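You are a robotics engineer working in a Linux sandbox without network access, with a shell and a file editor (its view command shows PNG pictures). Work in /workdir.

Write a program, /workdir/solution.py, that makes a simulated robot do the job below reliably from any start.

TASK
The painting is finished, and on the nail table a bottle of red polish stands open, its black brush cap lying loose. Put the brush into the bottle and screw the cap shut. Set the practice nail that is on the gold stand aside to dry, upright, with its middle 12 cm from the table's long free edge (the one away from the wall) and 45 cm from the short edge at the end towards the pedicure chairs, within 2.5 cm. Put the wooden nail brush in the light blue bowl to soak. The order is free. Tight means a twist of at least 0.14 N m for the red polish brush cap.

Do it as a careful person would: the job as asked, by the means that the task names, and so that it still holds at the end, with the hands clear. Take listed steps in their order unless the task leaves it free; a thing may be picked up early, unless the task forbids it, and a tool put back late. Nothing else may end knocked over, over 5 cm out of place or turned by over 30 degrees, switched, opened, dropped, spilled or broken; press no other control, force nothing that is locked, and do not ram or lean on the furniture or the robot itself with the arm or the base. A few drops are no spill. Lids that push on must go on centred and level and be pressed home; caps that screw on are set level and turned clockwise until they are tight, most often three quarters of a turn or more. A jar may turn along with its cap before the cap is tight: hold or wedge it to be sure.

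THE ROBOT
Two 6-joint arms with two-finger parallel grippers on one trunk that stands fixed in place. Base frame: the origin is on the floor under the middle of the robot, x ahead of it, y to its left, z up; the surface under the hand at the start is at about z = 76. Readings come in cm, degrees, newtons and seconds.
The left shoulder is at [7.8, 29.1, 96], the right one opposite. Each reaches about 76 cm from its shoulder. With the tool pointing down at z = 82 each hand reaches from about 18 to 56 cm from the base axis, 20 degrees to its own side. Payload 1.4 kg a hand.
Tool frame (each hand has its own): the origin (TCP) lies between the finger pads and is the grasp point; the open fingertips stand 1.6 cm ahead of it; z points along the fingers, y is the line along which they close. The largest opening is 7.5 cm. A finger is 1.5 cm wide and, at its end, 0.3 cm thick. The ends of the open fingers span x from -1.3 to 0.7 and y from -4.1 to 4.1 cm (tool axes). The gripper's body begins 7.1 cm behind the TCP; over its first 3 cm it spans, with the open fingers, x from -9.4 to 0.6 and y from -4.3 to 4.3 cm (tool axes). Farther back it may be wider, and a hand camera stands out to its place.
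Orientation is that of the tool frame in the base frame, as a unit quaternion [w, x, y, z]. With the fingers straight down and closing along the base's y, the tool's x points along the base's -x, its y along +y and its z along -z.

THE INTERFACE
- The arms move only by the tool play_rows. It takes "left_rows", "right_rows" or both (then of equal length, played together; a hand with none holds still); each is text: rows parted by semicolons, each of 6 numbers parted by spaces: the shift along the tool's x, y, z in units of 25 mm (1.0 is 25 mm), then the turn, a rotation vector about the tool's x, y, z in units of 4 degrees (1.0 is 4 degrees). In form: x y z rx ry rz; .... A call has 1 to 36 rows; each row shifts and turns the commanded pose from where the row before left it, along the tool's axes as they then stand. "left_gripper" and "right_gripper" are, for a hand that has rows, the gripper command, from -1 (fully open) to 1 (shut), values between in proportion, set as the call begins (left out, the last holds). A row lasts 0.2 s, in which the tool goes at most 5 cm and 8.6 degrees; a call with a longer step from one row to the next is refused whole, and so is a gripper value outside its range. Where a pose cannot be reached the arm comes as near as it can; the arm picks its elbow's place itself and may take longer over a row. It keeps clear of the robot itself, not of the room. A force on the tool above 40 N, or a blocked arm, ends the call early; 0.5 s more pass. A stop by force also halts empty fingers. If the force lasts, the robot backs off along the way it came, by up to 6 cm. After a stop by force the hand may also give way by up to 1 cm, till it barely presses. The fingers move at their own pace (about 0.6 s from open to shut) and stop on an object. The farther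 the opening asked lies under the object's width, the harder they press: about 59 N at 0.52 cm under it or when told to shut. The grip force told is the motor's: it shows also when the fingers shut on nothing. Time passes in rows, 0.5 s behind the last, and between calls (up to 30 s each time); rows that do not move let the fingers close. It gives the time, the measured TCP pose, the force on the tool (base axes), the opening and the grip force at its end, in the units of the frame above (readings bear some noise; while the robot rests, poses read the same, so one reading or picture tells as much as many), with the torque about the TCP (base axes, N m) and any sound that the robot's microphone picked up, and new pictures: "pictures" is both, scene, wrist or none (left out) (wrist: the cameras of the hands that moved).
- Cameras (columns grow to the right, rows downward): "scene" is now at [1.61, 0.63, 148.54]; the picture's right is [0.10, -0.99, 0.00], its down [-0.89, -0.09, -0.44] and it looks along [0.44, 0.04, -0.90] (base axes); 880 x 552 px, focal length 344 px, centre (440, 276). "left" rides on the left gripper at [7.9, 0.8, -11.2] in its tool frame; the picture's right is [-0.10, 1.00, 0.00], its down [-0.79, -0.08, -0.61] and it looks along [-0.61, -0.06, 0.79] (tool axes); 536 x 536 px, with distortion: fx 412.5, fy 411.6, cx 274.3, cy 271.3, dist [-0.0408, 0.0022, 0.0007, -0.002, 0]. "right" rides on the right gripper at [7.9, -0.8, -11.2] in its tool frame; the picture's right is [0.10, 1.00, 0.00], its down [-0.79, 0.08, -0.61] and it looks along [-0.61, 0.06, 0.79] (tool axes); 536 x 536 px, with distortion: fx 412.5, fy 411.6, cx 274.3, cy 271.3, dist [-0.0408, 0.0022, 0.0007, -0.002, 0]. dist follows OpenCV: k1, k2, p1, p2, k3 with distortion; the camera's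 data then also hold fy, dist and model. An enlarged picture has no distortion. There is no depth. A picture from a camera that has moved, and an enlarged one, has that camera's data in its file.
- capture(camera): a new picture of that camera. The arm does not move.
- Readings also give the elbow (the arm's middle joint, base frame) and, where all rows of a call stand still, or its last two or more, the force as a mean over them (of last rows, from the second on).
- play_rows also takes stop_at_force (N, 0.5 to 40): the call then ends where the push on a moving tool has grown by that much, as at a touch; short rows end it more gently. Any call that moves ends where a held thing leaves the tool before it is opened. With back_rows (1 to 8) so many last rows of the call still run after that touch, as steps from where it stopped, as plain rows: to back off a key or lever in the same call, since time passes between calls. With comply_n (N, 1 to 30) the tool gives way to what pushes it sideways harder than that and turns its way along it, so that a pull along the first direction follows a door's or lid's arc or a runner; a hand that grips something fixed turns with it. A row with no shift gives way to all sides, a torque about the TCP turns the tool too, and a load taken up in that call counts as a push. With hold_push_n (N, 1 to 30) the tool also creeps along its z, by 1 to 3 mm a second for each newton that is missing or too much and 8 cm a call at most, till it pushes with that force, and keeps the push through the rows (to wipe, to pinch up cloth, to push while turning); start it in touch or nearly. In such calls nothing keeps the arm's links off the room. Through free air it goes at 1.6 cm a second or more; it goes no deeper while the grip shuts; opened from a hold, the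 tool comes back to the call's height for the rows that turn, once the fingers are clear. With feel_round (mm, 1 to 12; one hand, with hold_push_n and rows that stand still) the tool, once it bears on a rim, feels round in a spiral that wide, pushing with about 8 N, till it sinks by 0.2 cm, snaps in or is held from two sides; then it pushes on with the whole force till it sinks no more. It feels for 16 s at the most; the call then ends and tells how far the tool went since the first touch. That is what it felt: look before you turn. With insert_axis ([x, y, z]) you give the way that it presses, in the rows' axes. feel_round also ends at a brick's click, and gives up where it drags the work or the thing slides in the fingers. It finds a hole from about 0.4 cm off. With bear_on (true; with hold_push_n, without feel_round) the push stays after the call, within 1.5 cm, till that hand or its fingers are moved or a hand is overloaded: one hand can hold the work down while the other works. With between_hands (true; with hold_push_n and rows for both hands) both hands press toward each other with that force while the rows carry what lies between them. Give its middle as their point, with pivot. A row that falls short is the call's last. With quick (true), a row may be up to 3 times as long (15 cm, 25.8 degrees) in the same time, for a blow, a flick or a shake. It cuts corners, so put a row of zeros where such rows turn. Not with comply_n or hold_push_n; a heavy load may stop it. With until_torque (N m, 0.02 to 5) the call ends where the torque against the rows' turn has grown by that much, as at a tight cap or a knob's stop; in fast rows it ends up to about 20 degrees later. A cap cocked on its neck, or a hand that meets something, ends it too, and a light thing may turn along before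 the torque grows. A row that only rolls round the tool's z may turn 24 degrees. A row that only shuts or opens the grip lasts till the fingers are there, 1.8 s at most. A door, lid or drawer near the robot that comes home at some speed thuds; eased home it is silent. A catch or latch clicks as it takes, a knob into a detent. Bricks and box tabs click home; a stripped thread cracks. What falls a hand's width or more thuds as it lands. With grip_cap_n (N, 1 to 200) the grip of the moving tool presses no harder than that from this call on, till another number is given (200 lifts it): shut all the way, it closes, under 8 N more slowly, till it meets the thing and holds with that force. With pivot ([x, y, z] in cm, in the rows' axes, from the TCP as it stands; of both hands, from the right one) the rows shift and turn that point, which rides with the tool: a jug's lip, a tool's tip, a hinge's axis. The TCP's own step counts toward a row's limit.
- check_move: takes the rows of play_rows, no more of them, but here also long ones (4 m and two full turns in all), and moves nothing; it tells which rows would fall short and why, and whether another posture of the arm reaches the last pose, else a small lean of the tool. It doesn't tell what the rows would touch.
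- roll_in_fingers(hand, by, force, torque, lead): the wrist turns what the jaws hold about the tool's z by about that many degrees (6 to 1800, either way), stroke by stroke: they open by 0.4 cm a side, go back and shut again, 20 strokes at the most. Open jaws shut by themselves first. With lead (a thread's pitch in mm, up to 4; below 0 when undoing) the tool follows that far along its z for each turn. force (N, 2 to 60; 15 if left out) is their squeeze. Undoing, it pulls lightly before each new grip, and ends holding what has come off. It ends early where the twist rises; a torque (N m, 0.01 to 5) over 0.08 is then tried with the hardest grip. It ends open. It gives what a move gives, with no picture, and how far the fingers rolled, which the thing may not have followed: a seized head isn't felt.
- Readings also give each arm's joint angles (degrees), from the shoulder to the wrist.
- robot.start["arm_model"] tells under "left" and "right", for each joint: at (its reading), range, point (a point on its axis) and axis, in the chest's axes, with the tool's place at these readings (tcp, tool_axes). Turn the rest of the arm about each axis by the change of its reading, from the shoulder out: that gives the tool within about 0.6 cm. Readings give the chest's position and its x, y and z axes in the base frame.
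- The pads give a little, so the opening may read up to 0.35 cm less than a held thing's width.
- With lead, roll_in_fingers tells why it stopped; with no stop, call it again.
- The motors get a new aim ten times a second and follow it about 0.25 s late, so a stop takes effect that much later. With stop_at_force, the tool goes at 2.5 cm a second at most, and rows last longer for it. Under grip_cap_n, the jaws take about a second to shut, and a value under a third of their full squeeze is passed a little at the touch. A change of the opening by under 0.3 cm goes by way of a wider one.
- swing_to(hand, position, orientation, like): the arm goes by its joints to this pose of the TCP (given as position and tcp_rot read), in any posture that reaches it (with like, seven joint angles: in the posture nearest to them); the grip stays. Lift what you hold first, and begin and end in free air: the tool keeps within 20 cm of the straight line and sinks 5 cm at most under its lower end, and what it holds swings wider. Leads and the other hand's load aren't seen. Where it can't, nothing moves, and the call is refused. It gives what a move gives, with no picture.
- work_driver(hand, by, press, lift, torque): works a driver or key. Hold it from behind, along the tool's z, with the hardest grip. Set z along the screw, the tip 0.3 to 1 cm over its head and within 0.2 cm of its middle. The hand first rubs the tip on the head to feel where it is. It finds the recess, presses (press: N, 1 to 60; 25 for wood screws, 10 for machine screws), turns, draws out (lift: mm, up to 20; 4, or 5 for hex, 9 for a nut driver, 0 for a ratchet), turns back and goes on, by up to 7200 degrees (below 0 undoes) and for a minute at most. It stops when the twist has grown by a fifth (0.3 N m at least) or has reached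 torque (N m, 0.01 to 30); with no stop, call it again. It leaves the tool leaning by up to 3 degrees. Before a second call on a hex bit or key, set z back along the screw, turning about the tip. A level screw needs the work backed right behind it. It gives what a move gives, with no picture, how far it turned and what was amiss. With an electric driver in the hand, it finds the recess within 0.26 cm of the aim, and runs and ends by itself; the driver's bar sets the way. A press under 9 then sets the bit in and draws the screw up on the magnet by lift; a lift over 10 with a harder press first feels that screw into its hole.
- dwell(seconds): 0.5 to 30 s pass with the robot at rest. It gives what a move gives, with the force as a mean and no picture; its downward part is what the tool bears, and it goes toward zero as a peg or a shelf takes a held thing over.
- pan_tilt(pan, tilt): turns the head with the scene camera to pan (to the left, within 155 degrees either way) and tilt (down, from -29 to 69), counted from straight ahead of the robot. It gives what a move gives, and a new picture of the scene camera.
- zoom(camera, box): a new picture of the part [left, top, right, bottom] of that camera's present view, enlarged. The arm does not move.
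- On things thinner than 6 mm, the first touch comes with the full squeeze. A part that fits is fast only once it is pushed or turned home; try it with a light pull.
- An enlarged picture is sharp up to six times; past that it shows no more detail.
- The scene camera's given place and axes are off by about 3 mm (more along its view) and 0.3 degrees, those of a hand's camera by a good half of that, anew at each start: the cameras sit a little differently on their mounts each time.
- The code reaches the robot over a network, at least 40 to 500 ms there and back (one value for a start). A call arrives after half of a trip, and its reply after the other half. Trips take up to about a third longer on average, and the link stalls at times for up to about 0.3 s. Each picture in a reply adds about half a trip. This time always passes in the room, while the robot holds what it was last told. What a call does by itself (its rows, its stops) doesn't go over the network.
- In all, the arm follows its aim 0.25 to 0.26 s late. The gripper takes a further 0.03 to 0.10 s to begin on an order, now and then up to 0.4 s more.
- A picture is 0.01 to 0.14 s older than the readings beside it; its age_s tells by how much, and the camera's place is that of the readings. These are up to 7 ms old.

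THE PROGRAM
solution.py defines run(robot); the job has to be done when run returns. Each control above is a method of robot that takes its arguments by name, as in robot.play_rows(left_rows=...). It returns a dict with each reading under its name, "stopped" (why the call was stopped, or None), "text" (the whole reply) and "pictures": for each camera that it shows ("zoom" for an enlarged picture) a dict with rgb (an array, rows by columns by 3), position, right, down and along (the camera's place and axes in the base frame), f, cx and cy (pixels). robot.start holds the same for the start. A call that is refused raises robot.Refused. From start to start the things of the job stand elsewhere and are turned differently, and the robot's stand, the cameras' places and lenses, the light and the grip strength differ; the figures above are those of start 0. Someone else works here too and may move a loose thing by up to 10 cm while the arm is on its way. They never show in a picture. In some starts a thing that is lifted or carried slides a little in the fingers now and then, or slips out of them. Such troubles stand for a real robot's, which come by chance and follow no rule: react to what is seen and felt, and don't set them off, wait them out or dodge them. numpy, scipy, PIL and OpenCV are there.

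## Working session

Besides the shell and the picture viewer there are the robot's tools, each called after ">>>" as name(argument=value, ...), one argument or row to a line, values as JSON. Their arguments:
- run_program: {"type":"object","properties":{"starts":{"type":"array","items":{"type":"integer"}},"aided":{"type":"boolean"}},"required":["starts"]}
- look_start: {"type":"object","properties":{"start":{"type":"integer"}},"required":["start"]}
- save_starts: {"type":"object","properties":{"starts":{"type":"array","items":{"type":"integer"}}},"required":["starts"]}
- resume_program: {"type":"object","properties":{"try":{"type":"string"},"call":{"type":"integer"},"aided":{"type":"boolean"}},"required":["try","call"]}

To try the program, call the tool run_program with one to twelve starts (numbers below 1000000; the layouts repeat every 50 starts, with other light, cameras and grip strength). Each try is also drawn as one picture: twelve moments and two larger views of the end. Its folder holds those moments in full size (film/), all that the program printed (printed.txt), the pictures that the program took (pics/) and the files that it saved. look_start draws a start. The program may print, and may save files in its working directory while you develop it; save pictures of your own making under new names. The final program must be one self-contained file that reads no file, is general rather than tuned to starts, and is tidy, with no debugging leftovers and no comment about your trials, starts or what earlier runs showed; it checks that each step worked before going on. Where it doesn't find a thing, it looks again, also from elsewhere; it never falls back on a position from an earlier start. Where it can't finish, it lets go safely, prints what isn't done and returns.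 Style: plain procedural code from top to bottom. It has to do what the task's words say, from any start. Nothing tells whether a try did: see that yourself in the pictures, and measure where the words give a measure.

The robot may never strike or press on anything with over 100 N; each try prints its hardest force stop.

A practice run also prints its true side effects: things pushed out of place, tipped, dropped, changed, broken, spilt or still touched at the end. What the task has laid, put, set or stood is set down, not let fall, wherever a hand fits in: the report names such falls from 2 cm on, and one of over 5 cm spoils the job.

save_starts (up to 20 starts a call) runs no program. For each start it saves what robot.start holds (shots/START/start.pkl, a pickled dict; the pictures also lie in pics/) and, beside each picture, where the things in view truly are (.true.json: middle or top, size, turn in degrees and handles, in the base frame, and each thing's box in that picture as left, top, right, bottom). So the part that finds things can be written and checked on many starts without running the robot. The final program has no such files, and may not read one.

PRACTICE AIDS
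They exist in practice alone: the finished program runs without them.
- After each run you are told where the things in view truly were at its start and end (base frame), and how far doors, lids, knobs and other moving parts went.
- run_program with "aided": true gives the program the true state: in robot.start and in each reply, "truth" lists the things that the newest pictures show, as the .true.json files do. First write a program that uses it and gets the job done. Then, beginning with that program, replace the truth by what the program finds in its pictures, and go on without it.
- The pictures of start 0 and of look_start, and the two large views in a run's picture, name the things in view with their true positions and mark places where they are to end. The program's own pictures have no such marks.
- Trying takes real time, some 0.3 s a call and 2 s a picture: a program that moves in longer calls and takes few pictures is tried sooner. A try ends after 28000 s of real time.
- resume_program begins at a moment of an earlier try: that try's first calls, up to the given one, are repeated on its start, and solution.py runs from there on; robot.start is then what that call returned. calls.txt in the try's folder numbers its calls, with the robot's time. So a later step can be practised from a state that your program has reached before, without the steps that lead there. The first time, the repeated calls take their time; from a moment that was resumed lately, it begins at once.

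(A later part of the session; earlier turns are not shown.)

View /workdir/pics/m.png

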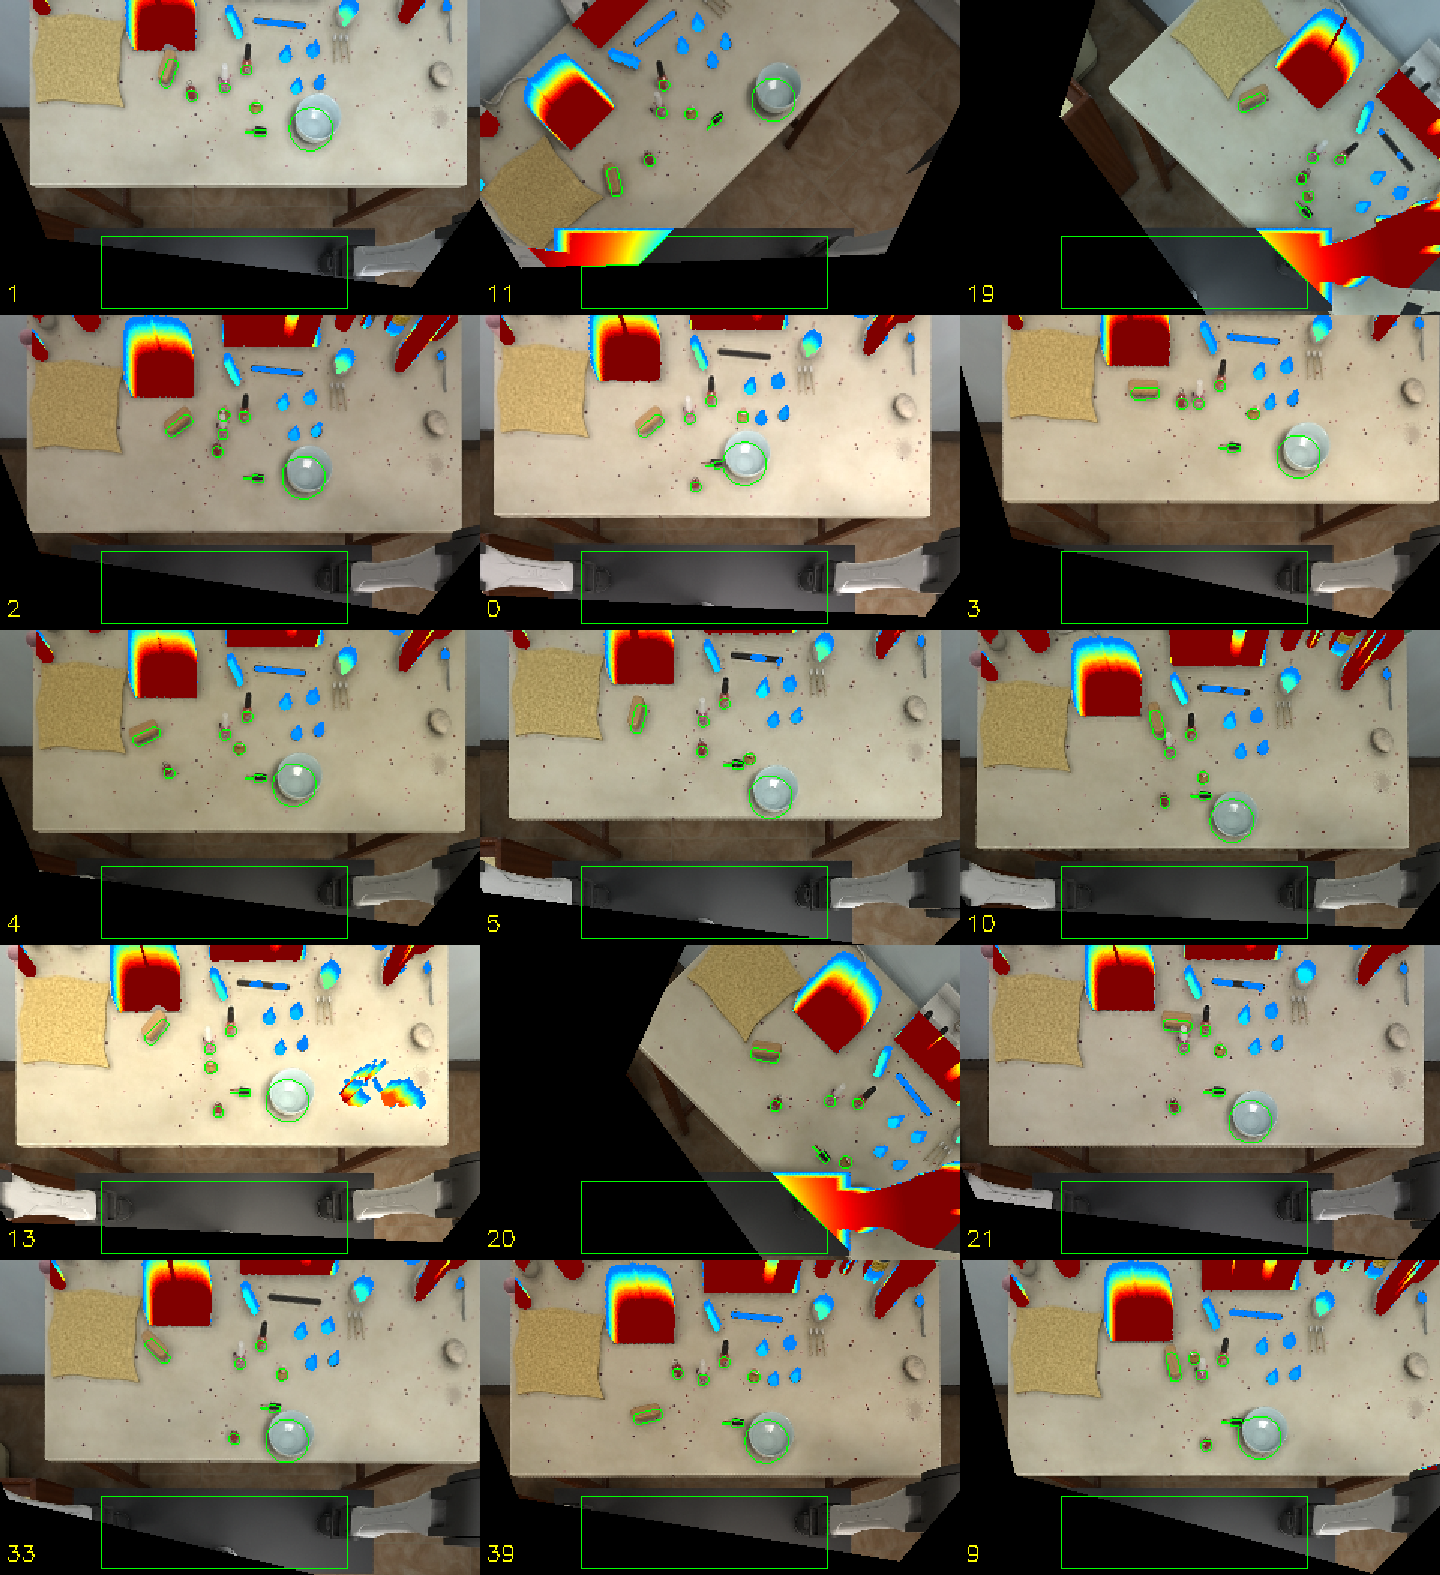

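```bash
cd /workdir && ls . src dev runs && cat src/a_head.py src/b_hand.py
```

```text
.:
__pycache__
dev
pics
runs
shots
solution.py
src
start0

dev:
calres.pkl
e1.py
e2.py
e3.py
e4.py
exp_common.py
lib0.py
lib1.py
load.py
mk.sh
mont.py
raw.py
survey_prog.py
t_map.py
t_see.py
t_two.py
tab.py
tab.txt
tab2.py

runs:
002_start1
004_start0
005_start0
006_start0
007_start1
007_start11
007_start19
007_start2
008_start0
008_start3
008_start4
008_start5
009_start28
010_start10
010_start13
010_start20
010_start21
010_start33
010_start34
010_start39
010_start9
011_start28
012_start28
013_start28
014_start28
015_start28
016_start28
017_start28
018_start28
019_start28

src:
a_head.py
b_hand.py
c_see.py
d_map.py
dbg.py
"""Close the red polish, set the gold nail stand aside and put the nail brush to soak."""
import cv2
import numpy as np
from scipy import ndimage
from scipy.optimize import least_squares, minimize
from scipy.spatial.transform import Rotation

# Lengths are in cm and angles in degrees, in the base frame unless said otherwise.
TABLE_Z, TOP_THICKNESS = 76.0, 2.5
UP = np.array([0.0, 0.0, 1.0])
SIDE = {"left": 1, "right": -1}

JOINT_LOW = np.array([-148.0, -88, 2, -88, 2, -118])
JOINT_HIGH = np.array([173.0, 118, 175, 88, 178, 118])
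JOINT_STICK = np.array([0.13, 0.55, 0.45, 0.28, 0.28, 0.25])  # how far friction holds a joint back
UPPER_ARM, FOREARM, FOREARM_BEND, WRIST, HAND, CRANK = 26.4, 25.22, 13.76, 7.4, 16.64, 4.41


# ---------------------------------------------------------------- geometry

def unit(v):
    return v / np.linalg.norm(v, axis=-1, keepdims=True)


def turn(vector):
    """Rotation matrix of a rotation vector."""
    return Rotation.from_rotvec(np.radians(vector)).as_matrix()


def turn_between(first, second):
    """Rotation vector, in the first frame's axes, that leads to the second frame."""
    return np.degrees(Rotation.from_matrix(first.T @ second).as_rotvec())


def heading(angle):
    a = np.radians(angle)
    return np.stack([np.cos(a), np.sin(a), np.zeros_like(a)], -1)


def bearing(v):
    return np.degrees(np.arctan2(v[..., 1], v[..., 0]))


def wrap(angle):
    return (angle + 180) % 360 - 180


def tool_axes(yaw, lean, roll=0.0):
    """Fingers down with the camera behind, then leant to point towards yaw and rolled sideways."""
    yaw, lean, roll = np.broadcast_arrays(yaw, lean, roll)
    angles = np.stack([yaw, roll, 180 - lean], -1).astype(float)
    return Rotation.from_euler("ZXY", angles, degrees=True).as_matrix()


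def shoulder(hand):
    return np.array([6.0, 30.0 * SIDE[hand], 96.0])


def forward(hand, joints):
    """TCP, tool axes, and a point and the axis of each joint, as the motors read them."""
    side, q = SIDE[hand], np.radians(joints)
    out, across = heading(-side * joints[0]), heading(90 - side * joints[0])
    pitches = [q[1], q[1] + q[2] - np.radians(FOREARM_BEND), q[1:4].sum(), q[1:4].sum() + np.pi / 2]
    upper, fore, link, back = [np.sin(a) * out + np.cos(a) * UP for a in pitches]
    points = np.cumsum([shoulder(hand), 2 * out, UPPER_ARM * upper, FOREARM * fore, WRIST * link, 0 * UP], 0)
    z = np.sin(q[4]) * link - side * np.cos(q[4]) * across
    x = np.cos(q[5]) * back - side * np.sin(q[5]) * np.cross(z, back)
    axes = np.array([-side * UP, across, across, across, -side * back, -side * z])
    return points[5] + HAND * z + CRANK * x, np.stack([x, np.cross(z, x), z], 1), points, axes


def inverse(hand, tcp, axes):
    """Joint angles for tool poses, and how many degrees the tightest joint has to spare."""
    side, x, z = SIDE[hand], axes[..., 0], axes[..., 2]
    wrist = tcp - HAND * z - CRANK * x - shoulder(hand)
    azimuth = bearing(wrist)
    out = heading(azimuth)
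    pitch = np.arctan2((z * out).sum(-1), z[..., 2]) % (2 * np.pi)
    sway = np.arcsin(np.clip((z * heading(azimuth + 90)).sum(-1), -1, 1))
    ahead = np.hypot(wrist[..., 0], wrist[..., 1]) - 2 - WRIST * np.sin(pitch)
    above = wrist[..., 2] - WRIST * np.cos(pitch)
    span, a, b = np.hypot(ahead, above), UPPER_ARM, FOREARM
    lift = np.arctan2(ahead, above) - np.arccos(np.clip((a * a + span ** 2 - b * b) / (2 * a * span), -1, 1))
    bend = np.arccos(np.clip((span ** 2 - a * a - b * b) / (2 * a * b), -1, 1))
    elbow = bend + np.radians(FOREARM_BEND)
    back = np.cos(pitch)[..., None] * out - np.sin(pitch)[..., None] * UP
    spin = np.arctan2((np.cross(back, x) * z).sum(-1), (back * x).sum(-1))
    joints = np.degrees(np.stack([-side * np.radians(azimuth), lift, elbow, pitch - lift - elbow,
                                  np.pi / 2 + side * sway, -side * spin], -1))
    spare = np.minimum(joints - JOINT_LOW, JOINT_HIGH - joints).min(-1)
    return joints, np.minimum(spare, 5 * (a + b - span))


# ---------------------------------------------------------------- pictures

def camera_axes(picture):
    return np.stack([picture["right"], picture["down"], picture["along"]], 1)


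def project(picture, points):
    local = (np.asarray(points, float) - picture["position"]) @ camera_axes(picture)
    depth = np.maximum(local[..., 2], 1e-3)
    x, y = np.clip(local[..., 0] / depth, -9, 9), np.clip(local[..., 1] / depth, -9, 9)
    if "dist" in picture:
        k1, k2, p1, p2 = picture["dist"][:4]
        r = np.minimum(x * x + y * y, 2)
        gain = 1 + k1 * r + k2 * r * r
        x, y = (x * gain + 2 * p1 * x * y + p2 * (r + 2 * x * x),
                y * gain + 2 * p2 * x * y + p1 * (r + 2 * y * y))
    return np.stack([picture["cx"] + picture["f"] * x, picture["cy"] + picture.get("fy", picture["f"]) * y], -1)


def sight_lines(picture, pixels):
    lens = np.array([[picture["f"], 0, picture["cx"]], [0, picture.get("fy", picture["f"]), picture["cy"]], [0, 0, 1]])
    flat = cv2.undistortPoints(np.asarray(pixels, float).reshape(-1, 1, 2), lens,
                               np.asarray(picture.get("dist", np.zeros(5)), float)).reshape(-1, 2)
    return unit(np.c_[flat, np.ones(len(flat))] @ camera_axes(picture).T)


def on_table(picture, pixels, height=0.0):
    """Where the pixels' sight lines meet the level at this height over the table."""
    lines = sight_lines(picture, pixels)
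    reach = (picture["position"][2] - TABLE_Z - height) / np.maximum(-lines[:, 2], 0.05)
    return picture["position"] + lines * reach[:, None]


def in_frame(picture, pixels, border=1):
    rows, columns = picture["rgb"].shape[:2]
    return ((pixels > border) & (pixels < np.array([columns, rows]) - 1 - border)).all(-1)


def grid_points(corner, shape, scale):
    rows, columns = np.indices(shape) / scale
    return np.stack([corner[0] + rows, corner[1] + columns, np.full(shape, TABLE_Z)], -1)


def top_view(picture, corner, shape, scale):
    """The picture laid onto the table's level (rows along x, columns along y), and where it covers it."""
    pixels = project(picture, grid_points(corner, shape, scale)).astype(np.float32)
    seen = in_frame(picture, pixels)
    return cv2.remap(picture["rgb"], pixels, None, cv2.INTER_LINEAR) * seen[..., None], seen


def find_spots(picture, farthest):
    """Spots of polish on the table: x, y, size and two colour ratios of each."""
    rows, columns = picture["rgb"].shape[:2]
    lines = sight_lines(picture, [[u, v] for u in np.linspace(0, columns, 5) for v in np.linspace(0, rows, 5)])
    reach = np.minimum((picture["position"][2] - TABLE_Z) / np.maximum(-lines[:, 2], 0.3), farthest)
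    cover = (picture["position"] + lines * reach[:, None])[:, :2]
    corner, scale, half = cover.min(0), 10, 11
    view, _ = top_view(picture, corner, tuple((np.ptp(cover, axis=0) * scale).astype(int) + 1), scale)
    ground = cv2.medianBlur(view, 27).astype(np.float32) + 2
    ratio = (cv2.GaussianBlur(view.astype(np.float32), (0, 0), 0.8) + 2) / ground
    count, labels, stats, middles = cv2.connectedComponentsWithStats((ratio[..., 1] < 0.88).astype(np.uint8))
    offsets = np.mgrid[-half:half + 1, -half:half + 1] / scale
    radii = np.hypot(*offsets)
    spots = []
    for label in range(1, count):
        radius = np.sqrt(stats[label, 4] / np.pi) / scale
        column, row = np.round(middles[label]).astype(int)
        window = np.s_[max(row - half, 0):row + half + 1, max(column - half, 0):column + half + 1]
        own = labels[window] == label
        if not 0.13 < radius < 0.7 or own.shape != radii.shape or own.sum() < 5 or ground[row, column, 1] < 50:
            continue
        dark = 1 - ratio[window][..., 1]
        rim = ratio[window][(radii > radius + 0.2) & (radii < radius + 0.45)]
        weight = np.maximum(dark - 0.3 * dark[own].max(), 1e-6) * own
        weight /= weight.sum()
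        colour = 1 - (ratio[window] * weight[..., None]).sum((0, 1))
        narrow, wide = np.linalg.eigvalsh(np.cov(offsets[:, own], aweights=weight[own]))
        if dark[own].max() > 0.18 and wide < 3 * narrow and colour[1] - colour[0] > 0.06 \
                and np.percentile(abs(rim - 1), 95) < 0.12:
            place = corner + np.array([row, column]) / scale + (offsets * weight).sum((1, 2))
            size = np.sqrt(max(dark[radii < radius + 0.2].sum(), 1)) / scale
            spots.append([*place, size, colour[0] / colour[1], colour[2] / colour[1]])
    return np.array(spots).reshape(-1, 5)


def enlarge(world, camera, picture, point, times):
    """An enlarged picture round a point; the picture tells how that camera stands now."""
    size = np.array(picture["rgb"].shape[1::-1], float)
    half = size / times / 2
    middle = np.clip(project(picture, point), half, size - half)
    box = [int(round(v)) for v in np.r_[middle - half, middle + half]]
    return world["robot"].zoom(camera=camera, box=box)["pictures"]["zoom"]


# ---------------------------------------------------------------- where the hands truly are

def read_joints(world, hand):
    return np.delete(np.array(world["reply"][hand + "_joint angles"], float), 2)


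def read_pose(world, hand):
    w, x, y, z = world["reply"][hand + "_tcp_rot"]
    return np.array(world["reply"][hand + "_position"], float), Rotation.from_quat([x, y, z, w]).as_matrix()


def opening(world, hand):
    return world["reply"][hand + "_grip_width"]


def error_basis(hand, joints):
    """Shift and turn of the tool for a typical amount of each fault that an arm may have.

    The first six faults stand for whatever holds only near the present posture."""
    tcp, axes, points, hinges = forward(hand, joints)

    def mount(frame, pivot, shift, twist):
        lever = np.radians(np.cross(frame.T, tcp - pivot).T)
        return np.block([[frame * shift, lever * twist], [0 * frame, frame * twist]])

    z = axes[:, 2]
    by_joint = np.vstack([np.radians(np.cross(hinges, tcp - points).T), hinges.T])
    loads = [(1, 15, points[1:3].mean(0)), (2, 10, points[2:4].mean(0)), (2, 5, points[3]),
             (3, 4.5, points[4]), (4, 7, points[4] + 7 * z)]
    torque = np.array([sum(newtons * np.cross(UP, at - points[j]) @ hinges[j] / 100
                           for link, newtons, at in loads if link >= j) for j in range(6)])
    return np.hstack([
        mount(np.eye(3), tcp, 0.1, 0.15),
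        by_joint * 0.7,
        (by_joint * torque)[:, 1:5] * [0.1, 0.1, 0.5, 0.5],
        (by_joint * np.tanh(torque / 0.05))[:, 3:5] * 0.15,
        mount(np.stack([hinges[4], np.cross(z, hinges[4]), z], 1), points[4] + HAND * z, 0.4, 3.0),
        mount(np.stack([hinges[4], hinges[3], np.cross(hinges[4], hinges[3])], 1), points[4], 0.8, 2.0),
        mount(axes, tcp, 0.2, 0.3),
        mount(np.eye(3), np.array([45, 0, TABLE_Z]), 0.5, 0.3)])


def pose_error(world, hand, joints):
    return error_basis(hand, joints) @ world[hand]["faults"]


def true_pose(world, hand):
    tcp, axes = read_pose(world, hand)
    error = pose_error(world, hand, read_joints(world, hand))
    return tcp + error[:3], turn(error[3:]) @ axes


def joints_for(world, hand, tcp, axes):
    """The joint readings at which the tool truly has this pose, and what the joints have to spare."""
    joints, spare = inverse(hand, tcp, axes)
    for _ in range(2):
        error = pose_error(world, hand, joints)
        joints, spare = inverse(hand, tcp - error[:3], turn(-error[3:]) @ axes)
    return joints, spare


def displaced(picture, tcp, error):
    """A hand camera's picture with its place corrected by the tool's error."""
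    twist = turn(error[3:])
    axes = {name: twist @ picture[name] for name in ("right", "down", "along")}
    return {**picture, **axes, "position": tcp + error[:3] + twist @ (picture["position"] - tcp)}


def match_spots(spots, slopes, spread, known):
    """The likeliest pairing of spots in a picture with the known ones, and its log-likelihood."""
    unlike = (np.log(spots[:, None, 2] / known[None, :, 2]) / 0.2) ** 2 \
        + (((spots[:, None, 3:] - known[None, :, 3:]) / 0.15) ** 2).sum(-1)

    def rate(shift, doubt):
        blur = slopes @ doubt @ slopes.transpose(0, 2, 1) + np.eye(2) * 0.12 ** 2
        gap = known[None, :, :2] - (spots[:, :2] + slopes @ shift)[:, None]
        far = np.einsum("nmi,nij,nmj->nm", gap, np.linalg.inv(blur), gap)
        return 4.4 - 0.5 * (far + unlike + np.log(np.linalg.det(blur))[:, None]), blur, gap

    first = rate(np.zeros(6), spread)[0]
    best = (0.0, [], np.zeros(6))
    for seed in np.argsort(-first.ravel())[:20]:
        shift, doubt, pairs, total = np.zeros(6), spread, [], 0.0
        while True:
            gain, blur, gap = rate(shift, doubt)
            for i, j in pairs:
                gain[i], gain[:, j] = -1, -1
            i, j = np.unravel_index(gain.argmax() if pairs else seed, gain.shape)
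            if gain[i, j] < (0 if pairs else -12):
                break
            blend = doubt @ slopes[i].T @ np.linalg.inv(blur[i])
            shift, doubt = shift + blend @ gap[i, j], doubt - blend @ slopes[i] @ doubt
            pairs, total = pairs + [(i, j)], total + gain[i, j]
        if total > best[0]:
            best = (total, pairs, shift)
    return best


def hand_look(world, hand):
    """Take a picture with a hand's camera and learn the arm's faults from the spots in it."""
    arm = world[hand]
    picture = world["robot"].capture(camera=hand)["pictures"][hand]
    tcp, _ = read_pose(world, hand)
    basis = error_basis(hand, read_joints(world, hand))
    error, spread = basis @ arm["faults"], basis @ arm["doubt"] @ basis.T
    guess = displaced(picture, tcp, error)
    spots = find_spots(guess, 55)
    if len(spots) < 2 or len(world["spots"]) < 2:
        return {**guess, "spots": 0}
    pixels = project(guess, np.c_[spots[:, :2], np.full(len(spots), TABLE_Z)])

    def places(shift):
        return on_table(displaced(picture, tcp, error + shift), pixels)[:, :2]

    slopes = np.stack([(places(0.1 * step) - spots[:, :2]) / 0.1 for step in np.eye(6)], -1)
    likelihood, pairs, shift = match_spots(spots, slopes, 2 * spread, world["spots"])
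    if likelihood < 8:
        return {**guess, "spots": 0}
    seen, known = np.array(pairs).T
    stiffness = np.linalg.inv(spread)
    root = np.linalg.cholesky(stiffness).T
    fit = least_squares(lambda s: np.r_[(places(s)[seen] - world["spots"][known, :2]).ravel() / 0.04, root @ s],
                        shift, loss="soft_l1", f_scale=2)
    blend = arm["doubt"] @ basis.T @ stiffness
    left = np.linalg.inv(fit.jac[:-6].T @ fit.jac[:-6] + stiffness)
    arm["faults"] = arm["faults"] + blend @ fit.x
    arm["doubt"] = arm["doubt"] - blend @ (spread - left) @ blend.T
    note("look", hand, len(spots), len(pairs), likelihood, fit.x, error + fit.x)  # DEBUG
    return {**displaced(picture, tcp, error + fit.x), "spots": len(pairs)}


# ---------------------------------------------------------------- moving

def take_reply(world, hand, reply):
    """Keep a reply's readings; what was learnt for the last posture fades as the arm leaves it."""
    arm, before = world[hand], read_joints(world, hand)
    world["reply"] = reply
    keep = np.ones(len(arm["faults"]))
    keep[:6] = 0.95 * np.exp(-abs(read_joints(world, hand) - before).max() / 40)
    arm["faults"] = keep * arm["faults"]
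    arm["doubt"] = arm["doubt"] * np.outer(keep, keep) + np.diag(1 - keep ** 2)


def play(world, hand, aims, **options):
    """Send the motors through these joint angles; tells whether the call ran to its end."""
    arm = world[hand]
    tcp, axes = forward(hand, arm["aim"])[:2]
    rows = []
    for aim in aims:
        new_tcp, new_axes = forward(hand, aim)[:2]
        shift, twist = new_tcp - tcp, turn_between(axes, new_axes)
        parts = int(max(np.linalg.norm(shift) / 4.8, np.linalg.norm(twist) / 8.3)) + 1
        for part in range(parts):
            row = np.r_[(axes @ turn(twist * part / parts)).T @ shift / 2.5, twist / 4] / parts
            rows.append(" ".join("%.5f" % value for value in row))
        tcp, axes = new_tcp, new_axes
    for first in range(0, len(rows), 36):
        reply = world["robot"].play_rows(**{hand + "_rows": ";".join(rows[first:first + 36])}, **options)
        take_reply(world, hand, reply)
        if reply["stopped"] or "out of reach" in reply["text"]:
            note("STOP", hand, reply["stopped"], [l for l in reply["text"].split("\n") if "reach" in l])  # DEBUG
            arm["aim"], arm["drag"] = read_joints(world, hand), np.zeros(6)
            return False
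    arm["aim"] = np.array(aims[-1])
    return True


def drive(world, hand, path, touching=False, **options):
    """Lead the joints along a path of readings, aiming ahead by what friction and weight hold them back.

    Both are learnt from where the joints come to rest, unless the tool may be touching something."""
    arm, joints = world[hand], read_joints(world, hand)
    aims = []
    for goal in path:
        arm["drag"] = np.clip(arm["drag"] + (goal - joints) / 0.1, -1, 1)
        aims.append(np.clip(goal + arm["sag"] + arm["stick"] * arm["drag"], JOINT_LOW + 0.3, JOINT_HIGH - 0.3))
        joints = goal
    if not play(world, hand, aims, **options):
        return False
    if not touching:
        short = np.clip(joints - read_joints(world, hand), -0.7, 0.7)
        note("   drive", hand, arm["drag"], short, arm["sag"], arm["stick"], level=3)  # DEBUG
        arm["sag"] = np.clip(arm["sag"] + 0.6 * short, -1.5, 1.5)
        arm["stick"] = np.clip(arm["stick"] + 0.3 * short * arm["drag"], 0.2 * JOINT_STICK, 2 * JOINT_STICK)
    return True


def line(start, end, step):
    """Poses along the straight way between two poses, step cm or twice as many degrees apart."""
    twist = turn_between(start[1], end[1])
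    count = int(max(np.linalg.norm(end[0] - start[0]), np.linalg.norm(twist) / 2) / step) + 1
    return [(start[0] + t * (end[0] - start[0]), start[1] @ turn(t * twist)) for t in np.arange(1, count + 1) / count]


def follow(world, hand, poses, **options):
    return drive(world, hand, [joints_for(world, hand, *pose)[0] for pose in poses], **options)


def move(world, hand, tcp, axes, step=1.5, **options):
    return follow(world, hand, line(true_pose(world, hand), (tcp, axes), step), **options)


def settle(world, hand, tcp, axes, within=0.15):
    """Correct the tool until it truly stands at the pose."""
    for _ in range(5):
        now, now_axes = true_pose(world, hand)
        note("  settle", now - tcp, turn_between(axes, now_axes), level=2)  # DEBUG
        if np.linalg.norm(now - tcp) < within and np.linalg.norm(turn_between(now_axes, axes)) < 1:
            break
        move(world, hand, tcp, axes)


def set_fingers(world, hand, width, force=200):
    command = float(np.clip(1 - 2 * width / 7.5, -1, 1))
    play(world, hand, [world[hand]["aim"]] * 3, grip_cap_n=force, **{hand + "_gripper": command})
    return opening(world, hand)


def swing(world, hand, joints):
    tcp, axes = forward(hand, joints)[:2]
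    x, y, z, w = Rotation.from_matrix(axes).as_quat().tolist()
    reply = world["robot"].swing_to(hand=hand, position=tcp.tolist(), orientation=[w, x, y, z],
                                    like=np.insert(joints, 2, 0).tolist())
    take_reply(world, hand, reply)
    world[hand].update(aim=np.array(joints), drag=np.zeros(6))


def new_world(robot):
    world = {"robot": robot, "reply": robot.start, "spots": np.zeros((0, 5)), "tints": {}, "table": None}
    for hand in SIDE:
        joints = read_joints(world, hand)
        count = error_basis(hand, joints).shape[1]
        world[hand] = {"aim": joints, "drag": np.zeros(6), "sag": np.zeros(6), "stick": JOINT_STICK,
                       "faults": np.zeros(count), "doubt": np.eye(count)}
    return world
```

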